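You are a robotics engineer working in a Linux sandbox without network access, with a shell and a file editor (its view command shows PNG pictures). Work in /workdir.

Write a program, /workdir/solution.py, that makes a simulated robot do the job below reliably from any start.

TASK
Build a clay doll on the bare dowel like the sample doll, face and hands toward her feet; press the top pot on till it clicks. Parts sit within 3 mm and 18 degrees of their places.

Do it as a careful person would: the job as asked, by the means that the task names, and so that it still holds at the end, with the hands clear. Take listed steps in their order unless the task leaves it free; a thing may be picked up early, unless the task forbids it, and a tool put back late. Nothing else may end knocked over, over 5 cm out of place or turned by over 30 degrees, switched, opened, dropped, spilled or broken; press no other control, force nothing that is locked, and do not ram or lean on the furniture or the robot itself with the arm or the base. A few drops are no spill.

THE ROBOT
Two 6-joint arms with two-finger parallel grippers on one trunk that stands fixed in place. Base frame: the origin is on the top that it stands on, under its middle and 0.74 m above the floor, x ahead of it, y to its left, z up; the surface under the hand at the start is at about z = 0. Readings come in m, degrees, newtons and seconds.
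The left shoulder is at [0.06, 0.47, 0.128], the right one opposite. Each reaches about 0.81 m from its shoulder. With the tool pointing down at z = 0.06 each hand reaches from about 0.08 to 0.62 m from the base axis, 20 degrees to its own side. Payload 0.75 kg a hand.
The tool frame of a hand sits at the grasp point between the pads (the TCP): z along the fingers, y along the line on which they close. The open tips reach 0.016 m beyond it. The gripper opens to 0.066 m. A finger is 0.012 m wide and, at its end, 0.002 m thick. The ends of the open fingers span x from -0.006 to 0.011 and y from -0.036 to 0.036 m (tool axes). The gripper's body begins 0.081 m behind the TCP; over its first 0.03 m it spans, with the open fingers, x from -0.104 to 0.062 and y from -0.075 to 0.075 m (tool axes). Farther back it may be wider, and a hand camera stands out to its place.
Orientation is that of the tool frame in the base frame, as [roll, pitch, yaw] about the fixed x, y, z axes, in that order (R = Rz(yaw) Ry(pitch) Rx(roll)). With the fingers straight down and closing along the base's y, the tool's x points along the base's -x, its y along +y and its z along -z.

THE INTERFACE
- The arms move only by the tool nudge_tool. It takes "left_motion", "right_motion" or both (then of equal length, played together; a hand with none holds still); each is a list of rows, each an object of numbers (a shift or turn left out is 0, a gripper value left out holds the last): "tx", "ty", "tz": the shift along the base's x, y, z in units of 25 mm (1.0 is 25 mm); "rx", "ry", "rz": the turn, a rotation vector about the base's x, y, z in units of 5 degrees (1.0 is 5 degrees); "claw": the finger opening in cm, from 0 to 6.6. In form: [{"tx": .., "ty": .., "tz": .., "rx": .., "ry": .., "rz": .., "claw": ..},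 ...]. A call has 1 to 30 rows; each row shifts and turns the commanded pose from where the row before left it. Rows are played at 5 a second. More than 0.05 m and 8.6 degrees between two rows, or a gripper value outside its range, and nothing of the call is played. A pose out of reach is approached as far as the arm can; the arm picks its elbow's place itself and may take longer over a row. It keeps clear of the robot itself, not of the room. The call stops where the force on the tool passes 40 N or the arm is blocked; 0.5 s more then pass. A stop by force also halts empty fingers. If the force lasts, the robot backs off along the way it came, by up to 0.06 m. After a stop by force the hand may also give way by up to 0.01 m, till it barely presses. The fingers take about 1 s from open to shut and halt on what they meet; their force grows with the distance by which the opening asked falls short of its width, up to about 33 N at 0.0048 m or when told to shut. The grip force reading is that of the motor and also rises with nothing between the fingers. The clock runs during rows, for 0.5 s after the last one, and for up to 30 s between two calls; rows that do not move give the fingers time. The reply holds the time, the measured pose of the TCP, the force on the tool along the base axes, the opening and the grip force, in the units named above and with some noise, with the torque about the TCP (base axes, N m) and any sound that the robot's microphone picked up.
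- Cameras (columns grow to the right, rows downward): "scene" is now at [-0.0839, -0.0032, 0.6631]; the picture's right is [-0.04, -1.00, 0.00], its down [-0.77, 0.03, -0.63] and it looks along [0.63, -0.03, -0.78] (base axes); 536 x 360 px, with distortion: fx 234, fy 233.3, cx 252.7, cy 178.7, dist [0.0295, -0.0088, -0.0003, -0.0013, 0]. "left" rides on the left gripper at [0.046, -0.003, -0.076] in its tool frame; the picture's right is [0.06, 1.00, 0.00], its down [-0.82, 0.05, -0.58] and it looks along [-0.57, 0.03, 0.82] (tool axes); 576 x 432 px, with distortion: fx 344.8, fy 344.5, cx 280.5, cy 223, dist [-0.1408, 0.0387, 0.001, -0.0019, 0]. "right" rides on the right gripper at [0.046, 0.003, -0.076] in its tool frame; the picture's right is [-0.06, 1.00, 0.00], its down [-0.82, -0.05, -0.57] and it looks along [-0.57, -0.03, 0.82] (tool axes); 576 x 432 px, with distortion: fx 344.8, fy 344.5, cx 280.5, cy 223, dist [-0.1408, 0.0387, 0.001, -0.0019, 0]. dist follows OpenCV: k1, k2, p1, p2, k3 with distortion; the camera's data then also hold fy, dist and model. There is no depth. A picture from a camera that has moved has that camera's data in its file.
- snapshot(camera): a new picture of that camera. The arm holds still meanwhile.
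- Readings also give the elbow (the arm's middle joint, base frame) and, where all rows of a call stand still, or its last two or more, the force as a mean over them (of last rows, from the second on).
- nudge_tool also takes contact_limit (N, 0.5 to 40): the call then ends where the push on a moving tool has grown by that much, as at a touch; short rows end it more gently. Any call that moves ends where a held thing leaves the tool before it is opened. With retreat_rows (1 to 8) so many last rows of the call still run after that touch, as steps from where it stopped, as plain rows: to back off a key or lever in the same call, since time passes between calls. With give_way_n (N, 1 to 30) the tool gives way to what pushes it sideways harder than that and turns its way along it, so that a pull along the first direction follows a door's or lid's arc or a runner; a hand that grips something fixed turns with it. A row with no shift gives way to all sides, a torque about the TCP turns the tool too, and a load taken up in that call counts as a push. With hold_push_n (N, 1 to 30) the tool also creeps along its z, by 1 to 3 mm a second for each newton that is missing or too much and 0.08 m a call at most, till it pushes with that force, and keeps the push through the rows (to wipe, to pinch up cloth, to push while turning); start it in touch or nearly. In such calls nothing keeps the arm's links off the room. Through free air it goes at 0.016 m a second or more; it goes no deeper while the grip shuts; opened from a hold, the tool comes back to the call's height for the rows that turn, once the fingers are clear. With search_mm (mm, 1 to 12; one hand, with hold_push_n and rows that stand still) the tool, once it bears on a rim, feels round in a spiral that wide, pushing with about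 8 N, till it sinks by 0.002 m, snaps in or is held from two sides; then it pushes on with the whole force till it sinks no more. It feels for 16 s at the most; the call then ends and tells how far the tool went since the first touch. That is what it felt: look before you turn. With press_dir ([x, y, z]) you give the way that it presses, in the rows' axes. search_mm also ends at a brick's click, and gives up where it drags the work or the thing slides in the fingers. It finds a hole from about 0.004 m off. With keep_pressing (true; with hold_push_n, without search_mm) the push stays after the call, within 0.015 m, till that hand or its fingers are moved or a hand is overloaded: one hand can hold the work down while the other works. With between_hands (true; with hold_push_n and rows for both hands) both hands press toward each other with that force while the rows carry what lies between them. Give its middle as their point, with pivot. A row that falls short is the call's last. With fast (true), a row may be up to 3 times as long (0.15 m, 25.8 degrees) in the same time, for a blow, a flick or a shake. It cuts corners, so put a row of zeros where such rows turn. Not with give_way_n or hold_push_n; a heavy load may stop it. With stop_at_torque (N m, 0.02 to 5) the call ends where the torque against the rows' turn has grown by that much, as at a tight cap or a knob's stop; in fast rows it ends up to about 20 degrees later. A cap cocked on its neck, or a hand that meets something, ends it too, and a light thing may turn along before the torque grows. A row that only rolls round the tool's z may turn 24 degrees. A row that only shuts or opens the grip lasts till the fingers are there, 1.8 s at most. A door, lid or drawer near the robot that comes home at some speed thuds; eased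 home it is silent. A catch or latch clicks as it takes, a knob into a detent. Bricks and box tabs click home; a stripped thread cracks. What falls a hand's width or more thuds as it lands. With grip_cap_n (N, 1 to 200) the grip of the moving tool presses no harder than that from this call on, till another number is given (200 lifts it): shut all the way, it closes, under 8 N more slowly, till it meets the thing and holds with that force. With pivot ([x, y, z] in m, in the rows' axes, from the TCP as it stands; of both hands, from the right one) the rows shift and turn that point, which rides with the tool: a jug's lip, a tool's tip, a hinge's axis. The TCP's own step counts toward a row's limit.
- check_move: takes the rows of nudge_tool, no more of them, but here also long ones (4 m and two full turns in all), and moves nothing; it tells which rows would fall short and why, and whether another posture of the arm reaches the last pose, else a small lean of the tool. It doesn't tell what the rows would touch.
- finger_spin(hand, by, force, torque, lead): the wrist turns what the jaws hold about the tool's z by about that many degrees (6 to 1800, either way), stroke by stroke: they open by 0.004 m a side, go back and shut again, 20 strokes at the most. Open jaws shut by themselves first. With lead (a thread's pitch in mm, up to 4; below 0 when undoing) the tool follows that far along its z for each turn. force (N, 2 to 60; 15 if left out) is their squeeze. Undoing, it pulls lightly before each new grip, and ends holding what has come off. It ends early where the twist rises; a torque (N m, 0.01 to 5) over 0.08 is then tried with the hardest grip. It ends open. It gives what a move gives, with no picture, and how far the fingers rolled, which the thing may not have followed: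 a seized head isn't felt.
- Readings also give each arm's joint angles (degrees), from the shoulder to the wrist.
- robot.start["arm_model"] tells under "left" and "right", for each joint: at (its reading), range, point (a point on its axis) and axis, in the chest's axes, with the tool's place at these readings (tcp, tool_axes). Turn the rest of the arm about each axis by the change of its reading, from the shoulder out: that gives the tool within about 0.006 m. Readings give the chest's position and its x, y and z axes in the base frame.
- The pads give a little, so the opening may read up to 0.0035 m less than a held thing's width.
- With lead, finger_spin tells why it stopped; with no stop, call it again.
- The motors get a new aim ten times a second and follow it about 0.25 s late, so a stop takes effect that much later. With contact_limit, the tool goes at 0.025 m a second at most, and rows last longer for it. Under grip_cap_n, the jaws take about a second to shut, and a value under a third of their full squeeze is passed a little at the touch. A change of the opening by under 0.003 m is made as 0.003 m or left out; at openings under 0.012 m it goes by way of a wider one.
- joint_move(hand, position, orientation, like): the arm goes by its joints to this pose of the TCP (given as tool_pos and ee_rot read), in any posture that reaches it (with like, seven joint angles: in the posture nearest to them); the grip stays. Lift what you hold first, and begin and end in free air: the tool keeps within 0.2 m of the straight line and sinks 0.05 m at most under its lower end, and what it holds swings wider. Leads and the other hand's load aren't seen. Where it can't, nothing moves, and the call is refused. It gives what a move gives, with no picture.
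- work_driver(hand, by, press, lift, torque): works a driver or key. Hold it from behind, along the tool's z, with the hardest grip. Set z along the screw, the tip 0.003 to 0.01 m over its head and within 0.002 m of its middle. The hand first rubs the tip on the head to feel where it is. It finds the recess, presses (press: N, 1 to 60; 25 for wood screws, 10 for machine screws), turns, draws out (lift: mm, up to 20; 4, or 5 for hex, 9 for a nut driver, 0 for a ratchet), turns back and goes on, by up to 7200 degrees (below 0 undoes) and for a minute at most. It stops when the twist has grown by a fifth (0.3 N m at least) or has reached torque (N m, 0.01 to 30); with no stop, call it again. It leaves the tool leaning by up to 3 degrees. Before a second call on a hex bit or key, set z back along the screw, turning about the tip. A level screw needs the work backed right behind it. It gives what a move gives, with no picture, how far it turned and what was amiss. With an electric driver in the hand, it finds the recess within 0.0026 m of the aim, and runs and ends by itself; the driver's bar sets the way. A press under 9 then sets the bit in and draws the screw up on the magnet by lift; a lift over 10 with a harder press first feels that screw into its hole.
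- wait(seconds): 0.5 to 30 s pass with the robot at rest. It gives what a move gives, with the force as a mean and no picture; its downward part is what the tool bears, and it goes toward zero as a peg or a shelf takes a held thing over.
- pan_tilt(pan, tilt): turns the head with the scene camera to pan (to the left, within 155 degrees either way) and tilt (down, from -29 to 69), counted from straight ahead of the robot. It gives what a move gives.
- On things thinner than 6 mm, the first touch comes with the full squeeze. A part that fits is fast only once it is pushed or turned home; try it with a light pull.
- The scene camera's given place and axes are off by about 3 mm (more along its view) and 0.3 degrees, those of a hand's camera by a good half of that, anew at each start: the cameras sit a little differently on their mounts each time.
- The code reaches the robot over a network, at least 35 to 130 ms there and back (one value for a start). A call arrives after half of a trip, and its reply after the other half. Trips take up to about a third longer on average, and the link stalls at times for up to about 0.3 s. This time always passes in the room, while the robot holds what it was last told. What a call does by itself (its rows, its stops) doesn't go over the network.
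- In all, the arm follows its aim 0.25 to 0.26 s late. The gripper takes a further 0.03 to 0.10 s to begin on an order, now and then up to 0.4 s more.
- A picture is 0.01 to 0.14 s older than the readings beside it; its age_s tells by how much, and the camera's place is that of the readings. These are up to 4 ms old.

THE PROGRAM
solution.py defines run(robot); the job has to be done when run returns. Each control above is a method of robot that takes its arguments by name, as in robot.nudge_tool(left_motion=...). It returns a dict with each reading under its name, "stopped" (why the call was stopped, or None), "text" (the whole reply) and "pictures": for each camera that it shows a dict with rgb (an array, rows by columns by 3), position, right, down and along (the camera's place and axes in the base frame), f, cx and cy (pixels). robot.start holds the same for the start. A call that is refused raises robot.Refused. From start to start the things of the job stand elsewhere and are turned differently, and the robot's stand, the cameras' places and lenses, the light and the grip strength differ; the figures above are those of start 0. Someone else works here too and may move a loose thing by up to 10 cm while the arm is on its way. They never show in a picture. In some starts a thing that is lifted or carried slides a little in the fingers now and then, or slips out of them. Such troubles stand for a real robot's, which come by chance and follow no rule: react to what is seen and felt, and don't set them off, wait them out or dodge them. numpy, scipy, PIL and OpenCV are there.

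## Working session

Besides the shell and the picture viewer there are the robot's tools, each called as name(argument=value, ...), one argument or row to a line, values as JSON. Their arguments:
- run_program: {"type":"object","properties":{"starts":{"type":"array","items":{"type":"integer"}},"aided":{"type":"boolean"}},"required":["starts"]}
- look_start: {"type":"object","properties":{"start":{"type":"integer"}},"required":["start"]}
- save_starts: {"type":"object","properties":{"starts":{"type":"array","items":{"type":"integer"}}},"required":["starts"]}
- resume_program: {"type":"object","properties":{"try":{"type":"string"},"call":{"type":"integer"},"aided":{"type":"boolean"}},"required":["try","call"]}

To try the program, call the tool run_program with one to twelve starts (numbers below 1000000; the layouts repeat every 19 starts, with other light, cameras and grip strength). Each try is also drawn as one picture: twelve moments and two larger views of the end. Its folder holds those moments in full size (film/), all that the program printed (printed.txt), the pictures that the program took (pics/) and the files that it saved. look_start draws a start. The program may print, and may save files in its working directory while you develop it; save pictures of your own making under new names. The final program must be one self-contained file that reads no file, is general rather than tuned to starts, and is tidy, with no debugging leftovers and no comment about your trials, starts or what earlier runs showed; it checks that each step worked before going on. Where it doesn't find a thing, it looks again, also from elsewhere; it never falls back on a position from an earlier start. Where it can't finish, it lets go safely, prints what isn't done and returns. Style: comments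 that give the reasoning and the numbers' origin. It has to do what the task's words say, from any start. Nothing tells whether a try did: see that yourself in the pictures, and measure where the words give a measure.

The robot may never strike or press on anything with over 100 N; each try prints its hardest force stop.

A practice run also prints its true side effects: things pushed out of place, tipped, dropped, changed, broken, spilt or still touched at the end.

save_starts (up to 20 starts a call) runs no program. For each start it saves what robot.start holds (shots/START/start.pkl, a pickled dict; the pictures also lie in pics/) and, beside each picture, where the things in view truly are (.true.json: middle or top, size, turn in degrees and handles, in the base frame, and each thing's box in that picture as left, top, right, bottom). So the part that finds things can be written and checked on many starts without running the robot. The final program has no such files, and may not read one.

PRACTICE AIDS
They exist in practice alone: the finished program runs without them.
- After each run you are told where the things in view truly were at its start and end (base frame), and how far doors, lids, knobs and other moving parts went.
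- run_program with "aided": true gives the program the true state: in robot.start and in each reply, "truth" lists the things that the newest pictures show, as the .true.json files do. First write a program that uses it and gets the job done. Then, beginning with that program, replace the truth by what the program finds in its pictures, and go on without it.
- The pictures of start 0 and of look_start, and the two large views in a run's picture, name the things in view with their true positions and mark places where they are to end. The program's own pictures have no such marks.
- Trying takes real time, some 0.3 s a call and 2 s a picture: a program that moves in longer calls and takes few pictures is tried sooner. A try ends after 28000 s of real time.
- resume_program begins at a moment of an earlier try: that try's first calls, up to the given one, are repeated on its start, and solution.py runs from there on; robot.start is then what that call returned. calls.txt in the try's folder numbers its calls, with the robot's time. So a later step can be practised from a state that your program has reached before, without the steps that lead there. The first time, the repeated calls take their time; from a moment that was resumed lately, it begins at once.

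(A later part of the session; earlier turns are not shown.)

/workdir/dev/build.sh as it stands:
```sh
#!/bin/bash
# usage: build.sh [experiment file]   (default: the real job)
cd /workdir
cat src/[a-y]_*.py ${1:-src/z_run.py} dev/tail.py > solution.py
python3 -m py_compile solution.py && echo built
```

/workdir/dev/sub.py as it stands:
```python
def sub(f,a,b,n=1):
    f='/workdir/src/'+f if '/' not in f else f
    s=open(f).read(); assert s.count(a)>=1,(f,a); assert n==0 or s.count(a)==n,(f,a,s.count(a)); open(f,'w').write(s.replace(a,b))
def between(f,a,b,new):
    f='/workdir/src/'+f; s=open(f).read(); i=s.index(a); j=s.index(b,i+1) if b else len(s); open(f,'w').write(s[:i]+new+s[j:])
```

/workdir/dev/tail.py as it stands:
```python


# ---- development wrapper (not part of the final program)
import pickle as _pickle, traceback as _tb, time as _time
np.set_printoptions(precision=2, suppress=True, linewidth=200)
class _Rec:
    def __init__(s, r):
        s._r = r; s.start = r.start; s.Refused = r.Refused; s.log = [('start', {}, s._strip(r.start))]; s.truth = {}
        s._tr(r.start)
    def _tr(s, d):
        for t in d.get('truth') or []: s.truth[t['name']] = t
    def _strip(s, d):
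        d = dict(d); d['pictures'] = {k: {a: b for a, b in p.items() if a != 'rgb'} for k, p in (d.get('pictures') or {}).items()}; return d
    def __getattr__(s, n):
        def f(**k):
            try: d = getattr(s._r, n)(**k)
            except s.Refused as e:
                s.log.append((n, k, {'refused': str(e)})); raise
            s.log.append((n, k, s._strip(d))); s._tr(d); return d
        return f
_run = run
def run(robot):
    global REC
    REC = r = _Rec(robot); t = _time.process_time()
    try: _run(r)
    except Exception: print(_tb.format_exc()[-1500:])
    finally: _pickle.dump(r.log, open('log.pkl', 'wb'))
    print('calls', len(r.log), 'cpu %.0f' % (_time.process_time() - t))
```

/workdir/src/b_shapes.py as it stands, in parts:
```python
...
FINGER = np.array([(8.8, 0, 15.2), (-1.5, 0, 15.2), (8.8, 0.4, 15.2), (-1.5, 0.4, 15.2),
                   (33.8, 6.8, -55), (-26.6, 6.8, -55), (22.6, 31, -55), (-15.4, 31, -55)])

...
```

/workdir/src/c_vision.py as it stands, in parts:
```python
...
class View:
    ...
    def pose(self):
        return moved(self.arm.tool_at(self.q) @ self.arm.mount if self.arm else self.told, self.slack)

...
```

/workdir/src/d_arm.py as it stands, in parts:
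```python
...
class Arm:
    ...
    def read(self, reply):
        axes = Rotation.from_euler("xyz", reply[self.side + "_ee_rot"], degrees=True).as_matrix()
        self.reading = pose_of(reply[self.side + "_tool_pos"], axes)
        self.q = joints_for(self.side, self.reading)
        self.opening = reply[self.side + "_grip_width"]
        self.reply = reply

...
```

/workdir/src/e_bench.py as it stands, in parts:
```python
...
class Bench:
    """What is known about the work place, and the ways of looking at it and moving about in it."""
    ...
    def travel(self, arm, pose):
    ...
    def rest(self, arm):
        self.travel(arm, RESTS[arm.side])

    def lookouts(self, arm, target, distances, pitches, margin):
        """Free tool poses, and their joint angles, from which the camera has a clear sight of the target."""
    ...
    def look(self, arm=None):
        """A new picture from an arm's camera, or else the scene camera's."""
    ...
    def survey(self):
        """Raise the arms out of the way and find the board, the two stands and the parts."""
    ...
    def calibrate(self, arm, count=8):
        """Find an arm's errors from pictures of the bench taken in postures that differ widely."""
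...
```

View /tmp/a.png

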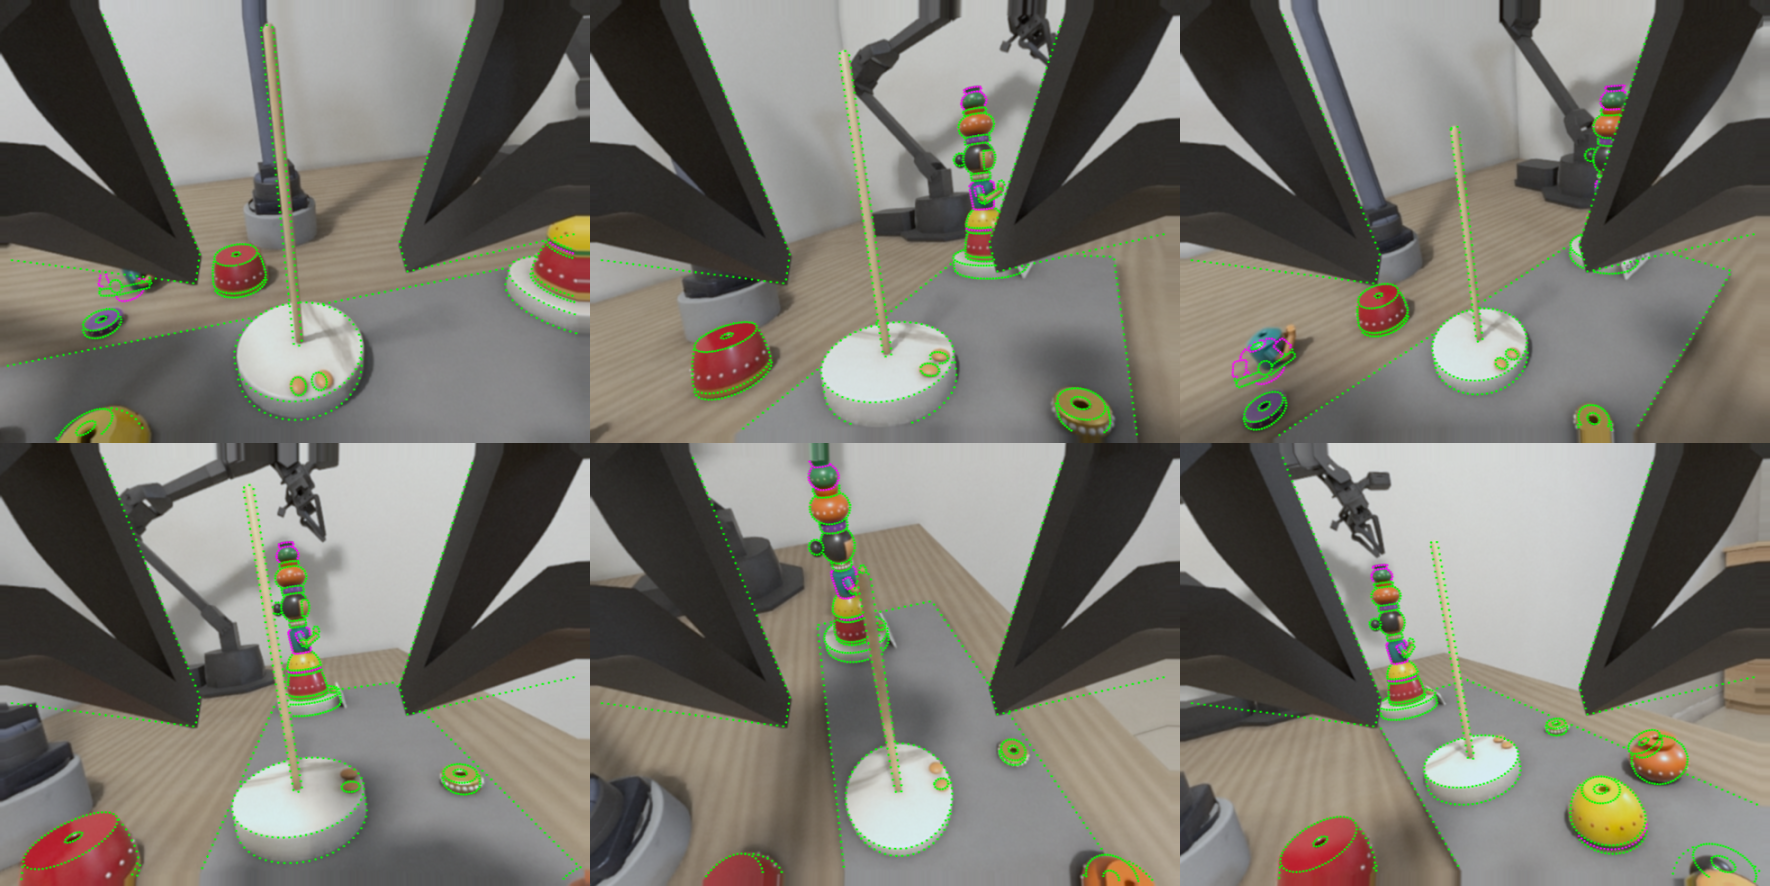

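```bash
cd /workdir; rm -f /tmp/a.png; python3 - <<'E'
exec(open('dev/sub.py').read())
sub('b_shapes.py','(33.8, 6.8, -55)','(21, 6.8, -55)')
E
cat > dev/exp2.py <<'E'


def run(robot):
    b = Bench(robot)
    b.survey()
    arm = b.left
    b.calibrate(arm, 8)
    S = b.sample.pose[:3, 3]
    for z, pitches in ((0.04, (42, 55, 70)), (0.095, (25, 45, 70)), (0.14, (20, 40, 65)), (0.195, (15, 35, 70))):
        for p in pitches:
            P, q = b.lookouts(arm, S + [0, 0, z], (0.135,), (p,), 0.008)
            if not len(P): P, q = b.lookouts(arm, S + [0, 0, z], (0.16,), (p,), 0.008)
            for k in sorted(set(np.linspace(0, len(P) - 1, 4).round().astype(int))) if len(P) else []:
                try: b.travel(arm, P[k]); b.look(arm)
                except Trouble as e: print(e)
    b.rest(arm)
    arm = b.right
    b.calibrate(arm, 8)
    for n, t in list(b.parts.items()):
        for p in (42, 60, 95):
            P, q = b.lookouts(arm, t.centre, (0.14,), (p,), 0.012)
            for k in sorted(set(np.linspace(0, len(P) - 1, 4 if n in ('head', 'bodice') else 2).round().astype(int))) if len(P) else []:
                try: b.travel(arm, P[k]); b.look(arm)
                except Trouble as e: print(e)
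E
dev/build.sh dev/exp2.py
```

```text
built
```

run_program(
  starts=[3],
  aided=true,
)

```text
start 3: the program ran to its end; ended at 776 s after 258 calls; force stops 0; side effects: none; picture: runs/012_start3/film.png
truly, at the start (base frame, m): doll skirt middle [0.106, -0.061, 0.017], turned -78.0 degrees; doll frill middle [0.279, -0.139, 0.023], turned 156.0 degrees; doll bodice middle [0.077, -0.165, 0.018], turned -180.0 degrees; doll necklace middle [0.348, -0.011, 0.014], turned 148.0 degrees; doll head middle [0.263, -0.218, 0.027], turned -47.0 degrees; pot pad middle [0.14, -0.188, 0.005], turned 126.0 degrees; large water pot middle [0.355, -0.126, 0.025], turned 159.0 degrees; small water pot middle [0.415, -0.282, 0.013], turned -70.0 degrees; sample doll middle [0.238, 0.215, 0.122], turned 90.0 degrees; doll stand middle [0.235, -0.02, 0.115], turned 90.0 degrees; narrow project board middle [0.275, -0.02, 0.005], turned 90.0 degrees
truly, at the end (base frame, m): doll skirt middle [0.106, -0.061, 0.017], turned -78.0 degrees; doll frill middle [0.279, -0.139, 0.023], turned 156.0 degrees; doll bodice middle [0.077, -0.165, 0.018], turned -180.0 degrees; doll necklace middle [0.348, -0.011, 0.014], turned 148.0 degrees; doll head middle [0.263, -0.218, 0.027], turned -47.0 degrees; pot pad middle [0.14, -0.188, 0.005], turned 126.0 degrees; large water pot middle [0.307, -0.077, 0.025], turned 161.0 degrees; small water pot middle [0.415, -0.282, 0.013], turned -70.0 degrees; narrow project board middle [0.275, -0.02, 0.005], turned 90.0 degrees; doll stand middle [0.235, -0.02, 0.115], turned 90.0 degrees; sample doll middle [0.238, 0.215, 0.122], turned 90.0 degrees
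no free way for the left arm
no free way for the left arm
no free way for the left arm
no free way for the left arm
the left arm was stopped: stopped in row 15 (left hand): the arm was blocked; the commanded pose is now the measured one
no free way for the left arm
the left arm was stopped: stopped in row 18 (left hand): the arm was blocked (upper arm on something outside); the commanded pose is now the measured one
calls 259 cpu 41
```

```bash
cd /workdir && ls . src dev runs && wc -l src/*.py dev/*.py && cat src/a_geometry.py src/b_shapes.py
```

```text
.:
__pycache__
dev
mont.py
pics
runs
shots
solution.py
src
start0
tab.py

dev:
ba.py
base0.py
base1.py
base2.py
boxcal.py
build.sh
cal0.py
colstat.py
colstat2.py
dry.py
exp1.py
exp2.py
fiterr.py
fitfinger.py
kin0.py
lib.py
load.py
mont.py
plot.py
show.py
sub.py
t.py
t_detect.py
tail.py
vis0.py

runs:
002_start1
003_start0
004_start0
005_start0
005_start19
006_start0
007_start0
007_start4
008_start0
010_start0
010_start3
011_start0
011_start3
011_start9
012_start3

src:
a_geometry.py
b_shapes.py
c_vision.py
d_arm.py
e_bench.py
  103 src/a_geometry.py
  122 src/b_shapes.py
  257 src/c_vision.py
  188 src/d_arm.py
  254 src/e_bench.py
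   66 dev/ba.py
   34 dev/base0.py
   76 dev/base1.py
   61 dev/base2.py
   23 dev/boxcal.py
   35 dev/cal0.py
   24 dev/colstat.py
   25 dev/colstat2.py
   21 dev/dry.py
   16 dev/exp1.py
   24 dev/exp2.py
   39 dev/fiterr.py
   50 dev/fitfinger.py
   26 dev/kin0.py
   47 dev/lib.py
   11 dev/load.py
   15 dev/mont.py
   12 dev/plot.py
   10 dev/show.py
    5 dev/sub.py
    3 dev/t.py
   23 dev/t_detect.py
   28 dev/tail.py
   68 dev/vis0.py
 1666 total
import cv2
import numpy as np
from scipy.sparse.csgraph import dijkstra
from scipy.spatial.transform import Rotation

MM = 0.001
DEG = np.pi / 180


# ---------------------------------------------------------------------------------- geometry
# A pose is a 4 x 4 matrix.  Lengths are in metres and angles in radians unless marked.

def turn(axis, angle):
    """Pose(s) that turn about the x (0), y (1) or z (2) axis."""
    c, s = np.cos(angle), np.sin(angle)
    i, j = (axis + 1) % 3, (axis + 2) % 3
    T = np.zeros(np.shape(angle) + (4, 4))
    T[..., axis, axis] = T[..., 3, 3] = 1
    T[..., i, i], T[..., i, j], T[..., j, i], T[..., j, j] = c, -s, s, c
    return T


def shift(x, y, z):
    T = np.eye(4)
    T[:3, 3] = x, y, z
    return T


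def pose_of(position, axes):
    T = shift(*position)
    T[:3, :3] = axes
    return T


def apply(T, points):
    return points @ np.swapaxes(T[..., :3, :3], -1, -2) + T[..., None, :3, 3]


def moved(T, step):
    """T shifted by step[:3] and turned about its own origin by the rotation vector step[3:]."""
    return pose_of(T[:3, 3] + step[:3], cv2.Rodrigues(np.array(step[3:], float))[0] @ T[:3, :3])


def step_to(A, B):
    """The step for which moved(A, step) is B."""
    return np.r_[B[:3, 3] - A[:3, 3], Rotation.from_matrix(B[:3, :3] @ A[:3, :3].T).as_rotvec()]


def raised(T, height):
    return shift(0, 0, height) @ T


def bearing(vector):
    return np.arctan2(vector[1], vector[0])


def tilt_of(T):
    return np.arccos(np.clip(T[2, 2], -1, 1))


def wrapped(angle):
    return (angle + np.pi) % (2 * np.pi) - np.pi


def pointing(heading, pitch):
    """Tool axes for fingers that point along `heading`, `pitch` below level, camera underneath."""
    return turn(2, heading) @ turn(1, np.pi / 2 + pitch)


inv = np.linalg.inv
norm = np.linalg.norm


# -------------------------------------------------------------------------------- kinematics
# Link lengths and joint ranges are those of robot.start["arm_model"], with the ranges drawn in
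# by a few degrees.  Both arms are described with the same sense of turning.

SHOULDERS = {"right": shift(0.06, -0.47, 0.128), "left": shift(0.06, 0.47, 0.128)}
UPPER_ARM, FOREARM, HAND = (0.0595, 0, 0.3), 0.3, 0.1997
JOINTS_LOW = np.array([-165, -95, 25, -160, 14, -160]) * DEG    # joint 5 stays off its singular zero
JOINTS_HIGH = np.array([165, 64, 165, 160, 118, 160]) * DEG


def links(side, q):
    """Poses of the elbow, the wrist and the tool for joint angles q (..., 6)."""
    q = np.moveaxis(q, -1, 0)
    elbow = SHOULDERS[side] @ turn(2, q[0]) @ turn(1, q[1]) @ shift(*UPPER_ARM)
    wrist = elbow @ turn(1, q[2]) @ shift(0, 0, FOREARM)
    tool = wrist @ turn(2, q[3]) @ turn(1, q[4]) @ turn(2, q[5]) @ shift(0, 0, HAND)
    return elbow, wrist, tool


def joints_for(side, T):
    """Joint angles (elbow up, joint 5 positive) for tool poses (..., 4, 4); NaN out of reach."""
    x, y, z = np.moveaxis(T[..., :3, 3] - HAND * T[..., :3, 2] - SHOULDERS[side][:3, 3], -1, 0)
    out, upper, kink = np.hypot(x, y), norm(UPPER_ARM), np.arctan2(UPPER_ARM[0], UPPER_ARM[2])
    cosine = (out ** 2 + z ** 2 - upper ** 2 - FOREARM ** 2) / (2 * upper * FOREARM)
    bend = np.arccos(np.where(np.abs(cosine) <= 1, cosine, np.nan))
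    q1, q3 = np.arctan2(y, x), bend + kink
    q2 = np.arctan2(out, z) - np.arctan2(FOREARM * np.sin(bend), upper + FOREARM * np.cos(bend)) - kink
    M = turn(1, -q2 - q3) @ turn(2, -q1) @ T
    return np.stack([q1, q2, q3, np.arctan2(M[..., 1, 2], M[..., 0, 2]),
                     np.arccos(np.clip(M[..., 2, 2], -1, 1)), np.arctan2(M[..., 2, 1], -M[..., 2, 0])], -1)


# ------------------------------------------------------------------------------------ shapes
# Every thing is a list of convex, evenly coloured pieces.  Its origin is the middle of its
# underside, z is the dowel's direction and x the way the doll faces.  The numbers are in mm:
# overall sizes as listed for the things, profiles fitted to close-ups of them.

class Piece:
    def __init__(self, colour, points, facing=None):
        self.colour, self.points, self.facing = colour, np.array(points, float) * MM, facing
        self.centre = (self.points.min(0) + self.points.max(0)) / 2


def rings(profile, count=48):
    a = np.arange(count) * 2 * np.pi / count
    return np.vstack([np.c_[r * np.cos(a), r * np.sin(a), np.full(count, z)] for r, z in profile])


def lathe(colour, *profile):
    """A turned body through the given (radius, height) pairs."""
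    return Piece(colour, rings(profile))


def disc(colour, radius, z, facing=1):
    """A flat face, seen only from above (facing 1) or from below (-1)."""
    return Piece(colour, rings([(radius, z)]), facing)


def ball(colour, centre, radii):
    a = np.linspace(0, np.pi, 13)
    return Piece(colour, centre + rings(zip(np.sin(a), np.cos(a)), 24) * radii)


def rod(colour, start, end, radius):
    axis = np.subtract(end, start)
    axes = Rotation.align_vectors([axis], [[0, 0, 1]])[0]
    return Piece(colour, start + axes.apply(rings([(radius, 0), (radius, norm(axis))], 16)))


def mirrored(*pieces):
    return list(pieces) + [Piece(p.colour, p.points * [1, -1, 1] / MM) for p in pieces]


def ends(colour, bottom_radius, top_radius, height, hole=4.2):
    """The flat top and underside of a part, each with the mouth of the bore."""
    return [disc(colour, top_radius, height), disc("black", hole, height + 0.05),
            disc(colour, bottom_radius, 0, -1), disc("black", hole, -0.05, -1)]


def face(half_angle, *profile):
    a = np.linspace(-half_angle, half_angle, 9) * DEG
    return Piece("tan", [(r * np.cos(t), r * np.sin(t), z) for r, z in profile for t in a])


SHAPES = {
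    "skirt": [lathe("red", (28.5, 5), (27.8, 12), (26, 22), (22.5, 34)),
              lathe("gold", (28.5, 0), (28.5, 5)), *ends("red", 28.5, 22.5, 34)],
    "frill": [lathe("yellow", (24, 7), (22.3, 14), (20, 19), (16.5, 24), (12, 28)),
              lathe("green", (24.3, 4), (24, 7)), lathe("yellow", (24, 0), (24.3, 4)),
              *ends("yellow", 24, 12, 28)],
    "bodice": [lathe("teal", (12.5, 0), (13.5, 10), (14.5, 20), (15, 28), (14.5, 31), (7, 36)),
               *mirrored(rod("teal", (0, 16, 28), (3, 20, 18), 5), rod("tan", (3, 20, 18), (6, 22, 11), 3.5),
                         rod("tan", (6, 22, 11), (24, 2, 20), 3.5)),
               ball("tan", (24, 0, 26), (4, 5, 7)), *ends("teal", 12.5, 7, 36)],
    "necklace": [lathe("gold", (10.5, 0), (11.5, 1.5), (11.5, 7.5), (10.5, 9)), *ends("gold", 10.5, 10.5, 9)],
    "head": [lathe("black", (10, 0), (14.5, 4), (17.5, 9), (19, 14), (19.5, 18), (19, 22), (17.5, 27), (14.5, 32), (11, 36)),
             ball("black", (-24.5, 0, 20), (8, 8, 8)),
             face(55, (14.5, 4), (17.5, 9), (19, 14), (19.5, 18), (19, 22), (17.5, 26)), *ends("tan", 10, 11, 36)],
    "pad": [lathe("purple", (14, 0), (15, 1.5), (15, 7.5), (14, 9)), *ends("purple", 14, 14, 9)],
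    "large pot": [lathe("orange", (12, 0), (17, 3), (20, 7), (21.5, 13), (20, 19), (17, 23), (12, 26)),
                  lathe("orange", (12, 26), (14, 32)), *ends("orange", 12, 14, 32)],
    "small pot": [lathe("green", (8, 0), (12, 3), (14.3, 6.5), (15, 10), (14.3, 13.5), (12, 17), (8.5, 20)),
                  lathe("green", (8.5, 20), (10.5, 25)), disc("green", 10.5, 25), disc("green", 7.5, 25.05),
                  disc("green", 8, 0, -1), disc("black", 4, -0.05, -1)],
}
ORDER = list(SHAPES)                                    # as on the sample, from the bottom up
HEIGHTS = dict(zip(ORDER, np.array([34, 28, 36, 9, 36, 9, 32, 25]) * MM))
BASE_HEIGHT, DOWEL_TOP = 16 * MM, 213 * MM              # above the underside of the stand
SEATS = dict(zip(ORDER, BASE_HEIGHT + np.cumsum([0] + list(HEIGHTS.values()))))
BOARD = np.array([190, 600, 9]) * MM

BASE = [lathe("white", (45, 0), (45, 16)), disc("white", 45, 16), *mirrored(ball("tan", (36, 6.5, 18), (6, 4.5, 2.5)))]


def bare_stand(covered):
    """The stand with the part of its dowel that shows above the height `covered`."""
    return BASE + [Piece("wood", rings([(3, z) for z in np.linspace(covered / MM, 212, 12)] + [(2, 213)], 24))]


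SHAPES["stand"] = bare_stand(BASE_HEIGHT)
SHAPES["sample"] = BASE + [Piece(p.colour, (p.points + [0, 0, SEATS[name]]) / MM)
                           for name in ORDER for p in SHAPES[name] if p.facing is None]
SHAPES["board"] = [Piece("grey", [(x, y, 9) for x in np.linspace(-95, 95, 11) for y in np.linspace(-300, 300, 31)])]

# One finger in the tool frame, its pad at y = 0: the outline that the hand's own camera sees.
FINGER = np.array([(8.8, 0, 15.2), (-1.5, 0, 15.2), (8.8, 0.4, 15.2), (-1.5, 0.4, 15.2),
                   (21, 6.8, -55), (-26.6, 6.8, -55), (22.6, 31, -55), (-15.4, 31, -55)])


def fingers(opening):
    return mirrored(Piece("black", FINGER + [0, opening / 2 / MM, 0]))


class Thing:
    """A shape at a pose.  `give` says how far (x, y, z, and about x, y, z) a fit may move it from `home`."""

    def __init__(self, name, pose, give=None, pieces=None):
        self.name, self.pieces = name, pieces or SHAPES[name]
        self.pose = self.home = pose
        self.give = give

    @property
    def centre(self):
        return self.pose[:3, 3] + self.pose[:3, 2] * HEIGHTS.get(self.name, 0) / 2


def leeway(sideways, up, tilt, yaw):
    """Standard deviations of a pose, from mm and degrees."""
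    return np.array([sideways * MM, sideways * MM, up * MM, tilt * DEG, tilt * DEG, yaw * DEG])


STANDING, LOOSE = leeway(20, 0.2, 0.2, 30), leeway(10, 10, 15, 30)
```

```bash
cd /workdir && cat src/c_vision.py
```

```text
# ------------------------------------------------------------------------------------ vision
# Hue and its spread (degrees) and the saturation from which a colour counts, read from pictures
# that were balanced on the grey board.  The bare table has hue 36 and saturation 0.22.
HUES = {"red": (358, 9, 0.30), "orange": (19, 5, 0.55), "tan": (28, 5, 0.34), "wood": (35, 5, 0.24),
        "gold": (43, 5, 0.32), "yellow": (49, 6, 0.58), "green": (130, 22, 0.26), "teal": (182, 16, 0.26),
        "purple": (270, 22, 0.22), "table": (36, 12, 0.15)}
TABLE_TINT = np.array([1.20, 1.09, 0.94])               # the table's colour over the board's


def ramp(x, start, end):
    return np.clip((x - start) / (end - start), 0, 1)


def likeness(hsv, colour):
    """How well each pixel fits a named colour, from 0 to 1."""
    hue, saturation, value = hsv[..., 0], hsv[..., 1], hsv[..., 2]
    if colour == "black":
        return ramp(value, 0.6, 0.3)
    if colour == "grey":
        return ramp(saturation, 0.18, 0.08) * ramp(value, 0.3, 0.5)
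    if colour == "white":
        return ramp(saturation, 0.24, 0.14) * ramp(value, 0.6, 1.6)
    middle, spread, least = HUES[colour]
    off = (hue - middle + 180) % 360 - 180
    return np.exp(-0.5 * (off / spread) ** 2) * ramp(saturation, least - 0.08, least + 0.08)


class View:
    """One undistorted picture, the pose of its camera and the things that stood before it."""

    def __init__(self, picture, tint):
        height, width = picture["rgb"].shape[:2]
        self.f = picture["f"]
        self.size = np.array([width + 80, height + 60])         # room for the straightened corners
        self.middle = np.array([picture["cx"] + 40, picture["cy"] + 30])
        lens = np.array([[self.f, 0, picture["cx"]], [0, picture.get("fy", self.f), picture["cy"]], [0, 0, 1]])
        ideal = np.array([[self.f, 0, self.middle[0]], [0, self.f, self.middle[1]], [0, 0, 1]])
        u, v = cv2.initUndistortRectifyMap(lens, np.array(picture.get("dist", np.zeros(5))), None, ideal,
                                           tuple(self.size), cv2.CV_32FC1)
        self.inside = (u > 2) & (u < width - 3) & (v > 2) & (v < height - 3)
        self.inside[[0, -1]] = self.inside[:, [0, -1]] = False
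        smooth = cv2.GaussianBlur(picture["rgb"].astype(np.float32), (0, 0), 0.6)
        self.rgb = cv2.remap(smooth, u, v, cv2.INTER_CUBIC, borderMode=cv2.BORDER_REPLICATE).clip(1, None)
        self.balance(tint)
        self.told = pose_of(picture["position"], Rotation.from_matrix(
            np.transpose([picture[axis] for axis in ("right", "down", "along")])).as_matrix())
        self.arm, self.q, self.hand, self.things = None, None, None, []
        self.slack, self.give = np.zeros(6), leeway(3, 3, 0.3, 0.3)    # the scene camera's stated error

    def balance(self, tint):
        self.rgb /= np.float32(tint)
        self.hsv = cv2.cvtColor(self.rgb, cv2.COLOR_RGB2HSV)

    @property
    def pose(self):
        return moved(self.arm.tool_at(self.q) @ self.arm.mount if self.arm else self.told, self.slack)

    def pixels(self, local):
        return self.middle + self.f * local[..., :2] / np.maximum(local[..., 2:], 1e-3)

    def project(self, points):
        return self.pixels(apply(inv(self.pose), points))

    def lookup(self, image, uv, outside):
        u, v = np.moveaxis(np.clip(np.round(uv), 0, self.size - 1).astype(int), -1, 0)
        return np.where(self.inside[v, u], image[v, u], outside)

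    def paint(self, things):
        """Draw the things from far to near, and the camera's own fingers over them.

        Returns, for each pixel, the index of the piece that shows there (-1: none), and for each
        piece (thing, piece, corners of its outline in the thing's frame, the same in the camera's).
        """
        to_camera, found = inv(self.pose), []
        placed = [(thing, to_camera @ thing.pose) for thing in things]
        if self.hand and self.hand not in things:
            placed.append((self.hand, inv(self.arm.mount)))
        for thing, T in placed:
            for piece in thing.pieces:
                centre = T[:3, :3] @ piece.centre + T[:3, 3]
                if piece.facing and piece.facing * (T[:3, 2] @ centre) >= 0:
                    continue
                local = apply(T, piece.points)
                ahead = np.flatnonzero(local[:, 2] > 0.01)
                uv = self.pixels(local[ahead]).astype(np.float32)
                if len(uv) < 3 or (uv.max(0) < 0).any() or (uv.min(0) > self.size).any():
                    continue
                hull = ahead[cv2.convexHull(uv, returnPoints=False)[:, 0]]
                distance = {"board": np.inf, "fingers": 0}.get(thing.name, norm(centre))
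                found.append((distance, (thing, piece, piece.points[hull], local[hull])))
        drawn = [entry for _, entry in sorted(found, key=lambda pair: -pair[0])]
        index = np.full(self.inside.shape, -1, np.int16)
        for k, (_, _, _, local) in enumerate(drawn):
            cv2.fillConvexPoly(index, np.round(self.pixels(local) * 8).astype(np.int32), k, shift=3)
        return index, drawn

    def outline(self, index, k, corners, local):
        """Points spaced along the visible outline of piece k: model point, pixel, outward normal."""
        uv = self.pixels(local)
        sides = np.roll(uv, -1, 0) - uv
        lengths = norm(sides, axis=1) + 1e-9
        run = np.r_[0, np.cumsum(lengths)]
        along = np.arange(1.5, run[-1], np.clip(run[-1] / 60, 3, 7))
        a = np.searchsorted(run, along) - 1
        b, t = (a + 1) % len(uv), ((along - run[a]) / lengths[a])[:, None]
        at, normal = uv[a] + t * sides[a], sides[a, ::-1] * [1, -1] / lengths[a, None]
        t = t * local[a, 2:] / (t * local[a, 2:] + (1 - t) * local[b, 2:])      # perspective
        shows = (self.lookup(index, at - 1.2 * normal, -1) == k) & (self.lookup(index, at + 3 * normal, k + 1) <= k)
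        return (corners[a] + t * (corners[b] - corners[a]))[shows], at[shows], normal[shows]

    def find_edges(self, at, normal, colour, reach):
        """Look along each normal for the sharpest change, preferring one at which `colour` ends.

        Returns the offsets in pixels and a weight for each (0: no edge there).
        """
        s = np.arange(-reach - 2.5, reach + 2.6, 0.5)
        grid = (at[:, None] + normal[:, None] * s[:, None]).astype(np.float32)
        rgb = cv2.remap(self.rgb, grid[..., 0], grid[..., 1], cv2.INTER_LINEAR, borderMode=cv2.BORDER_REPLICATE)
        like = likeness(cv2.cvtColor(rgb, cv2.COLOR_RGB2HSV), colour)
        ending = np.clip(like[:, :-10] + like[:, 2:-8] - like[:, 8:-2] - like[:, 10:], 0, 2) / 2
        change = norm(rgb[:, 2:] - rgb[:, :-2], axis=2) / (rgb.mean((1, 2))[:, None] + 0.2)
        before, here, after, s = change[:, 3:-5], change[:, 4:-4], change[:, 5:-3], s[5:-5]
        merit = np.sqrt(here) * (ending + 0.2) * np.exp(-0.5 * (s / reach) ** 2)
        merit *= (here >= before) & (here > after) & (here > 0.03)
        best = np.arange(len(at)), merit.argmax(1)
        vertex = 0.25 * (before - after)[best] / np.minimum((before - 2 * here + after)[best], -1e-6)
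        weight = (merit[best] > 0) * ramp(here[best], 0.02, 0.12) * (0.4 + 0.6 * ramp(ending[best], 0, 0.5))
        return s[best[1]] + np.clip(vertex, -0.5, 0.5), weight

    def turn_onto(self, things):
        """Turn the camera, by up to 9 degrees, so that the things' bold colours lie where they show."""
        angles = np.arange(-9, 9.1, 0.5) * DEG
        turns = Rotation.from_rotvec(np.stack(np.meshgrid(angles, angles, angles[::3]), -1).reshape(-1, 3))
        score = 0
        for colour in ("red", "yellow", "teal", "purple", "orange", "green"):
            marks = [apply(t.pose, p.centre[None])[0] for t in things for p in t.pieces
                     if p.colour == colour and not p.facing and np.ptp(p.points[:, 2]) > 8 * MM]
            blurred = cv2.GaussianBlur(likeness(self.hsv, colour), (0, 0), 10)
            local = apply(inv(self.pose), np.array(marks)) @ turns.as_matrix()
            score = score + self.lookup(blurred, self.pixels(local), 0).sum(1)
        self.slack = self.slack + np.r_[0, 0, 0, self.pose[:3, :3] @ turns[int(np.argmax(score))].as_rotvec()]

    def sightings(self, wanted, reach):
        """Edges of the wanted things: for each, rows of model point, plane through the camera, weight."""
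        index, drawn = self.paint(self.things)
        rows = {}
        for k, (thing, piece, corners, local) in enumerate(drawn):
            if thing in wanted:
                points, at, normal = self.outline(index, k, corners, local)
                if len(points):
                    offset, weight = self.find_edges(at, normal, piece.colour, reach)
                    plane = np.c_[normal, -(((at - self.middle) * normal).sum(1) + offset) / self.f]
                    rows.setdefault(thing, []).append(np.c_[points, plane, weight])
        return {thing: np.vstack(found) for thing, found in rows.items()}


def misfit(view, camera, thing, rows):
    """Distances in pixels from model points to their edges, and their gradients in space."""
    points = apply(thing.pose, rows[:, :3])
    rays = points - camera[:3, 3]
    gradient = rows[:, 3:6] @ camera[:3, :3].T * (view.f / (rays @ camera[:3, 2]))[:, None]
    error = (gradient * rays).sum(1)
    return error, gradient - np.outer(error / (rays @ camera[:3, 2]), camera[:3, 2]), points


def adjust(views, things, reaches, arm=None):
    """Move the things, the cameras (within their slack) and an arm's errors till the outlines fit.

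    Edges are sought within each of `reaches` pixels in turn.  The fit is Gauss-Newton with Cauchy
    weights, so that shadows, glare and whatever hides a thing count for little.  Returns for each
    thing the share of its outline that lies within a pixel of an edge.
    """
    column = {key: 6 * k for k, key in enumerate(things + views)}
    last = 6 * len(column)
    give = np.concatenate([key.give for key in column] + ([ARM_GIVE] if arm else []))
    for reach in reaches:
        seen = [(view, view.sightings(things, reach)) for view in views]
        for scale in (reach / 2, reach / 3, reach / 4):
            state = np.concatenate([step_to(t.home, t.pose) for t in things] + [v.slack for v in views]
                                   + ([arm.errors] if arm else []))
            hessian, slope = np.diag(give ** -2.0), state / give ** 2
            tally = {thing: np.array([0, 1e-9]) for thing in things}
            for view, found in seen:
                camera, with_arm = view.pose, arm is not None and view.arm is arm
                sway = arm.camera_sway(view.q) if with_arm else None
                for thing, rows in found.items():
                    error, gradient, points = misfit(view, camera, thing, rows)
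                    tally[thing] += np.sum((np.abs(error) < 1) & (rows[:, 6] > 0.2)), len(rows)
                    by_camera = -np.c_[gradient, np.cross(points - camera[:3, 3], gradient)]
                    J = np.c_[gradient, np.cross(points - thing.pose[:3, 3], gradient), by_camera]
                    used = np.r_[column[thing]:column[thing] + 6, column[view]:column[view] + 6]
                    if with_arm:
                        J, used = np.c_[J, by_camera @ sway], np.r_[used, last:len(give)]
                    # Edges are good to half a pixel, but neighbours err alike: at most 40 count in full.
                    weight = rows[:, 6] / (1 + (error / scale) ** 2) * min(1, 40 / len(rows)) / 0.5 ** 2
                    hessian[np.ix_(used, used)] += J.T @ (J * weight[:, None])
                    slope[used] += J.T @ (weight * error)
            step = -np.linalg.solve(hessian, slope)
            for thing in things:
                thing.pose = moved(thing.pose, step[column[thing]:][:6])
            for view in views:
                view.slack = view.slack + step[column[view]:][:6]
            if arm:
                arm.errors = arm.errors + step[last:]
    return {thing: good / count for thing, (good, count) in tally.items()}


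# --------------------------------------------------------------------------------- detection
GRID = np.stack(np.meshgrid(np.arange(-0.05, 0.70, 0.003), np.arange(-0.55, 0.55, 0.003)), -1).reshape(-1, 2)


def spot_scores(view, colour, points, radius, hidden=None):
    """For each point: how much better a blob of that radius there fits the colour than its surroundings.

    NaN where the point is out of the picture or mostly hidden.
    """
    shows = np.float32(view.inside if hidden is None else view.inside & ~hidden)
    sums = cv2.integral(np.dstack([likeness(view.hsv, colour) * shows, shows]), sdepth=cv2.CV_64F)
    local = apply(inv(view.pose), points)
    uv, size = view.pixels(local) + 0.5, view.f * radius / np.maximum(local[:, 2:], 0.03)

    def box(half):
        (u0, v0), (u1, v1) = (np.clip(np.round(uv + s * half), 0, view.size).astype(int).T for s in (-1, 1))
        return sums[v1, u1] - sums[v0, u1] - sums[v1, u0] + sums[v0, u0]

    inner = box(0.8 * size)
    outer = box(1.7 * size) - box(1.15 * size)
    score = inner[:, 0] / (inner[:, 1] + 1) - outer[:, 0] / (outer[:, 1] + 1)
    return np.where(inner[:, 1] > 0.5 * (1.6 * size[:, 0]) ** 2, score, np.nan)


def find_board(view):
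    """The board's pose: the rectangle of its size that is grey inside and has table all round."""
    cell, best = 0.005, (-np.inf, None)
    steps = np.arange(-110, 111) * cell
    plan = np.dstack([*np.meshgrid(steps, steps, indexing="ij"), np.zeros((221, 221))])
    maps = np.dstack([likeness(view.hsv, "grey"), likeness(view.hsv, "table")])
    inner = np.round(BOARD[1::-1] / cell).astype(int)
    for yaw in np.arange(-90, 90, 1.5) * DEG:
        frame = shift(0.3, 0, BOARD[2]) @ turn(2, yaw)
        uv = view.project(apply(frame, plan))
        grey, table = (np.float32(view.lookup(maps[..., k], uv, 0)) for k in (0, 1))
        around = cv2.boxFilter(table, -1, tuple(inner + 8), normalize=False) \
            - cv2.boxFilter(table, -1, tuple(inner), normalize=False)
        score = cv2.boxFilter(grey, -1, tuple(inner)) * around
        if score.max() > best[0]:
            best = score.max(), frame @ shift(*plan.reshape(-1, 3)[score.argmax()]) @ shift(0, 0, -BOARD[2])
    return best[1]


def median_colour(view, points, hidden=None):
    uv = view.project(points)
    shows = view.lookup(view.inside if hidden is None else ~hidden, uv, False)
    u, v = np.round(uv[shows]).astype(int).T
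    return np.median(view.rgb[v, u], 0) if len(u) > 20 else None
```

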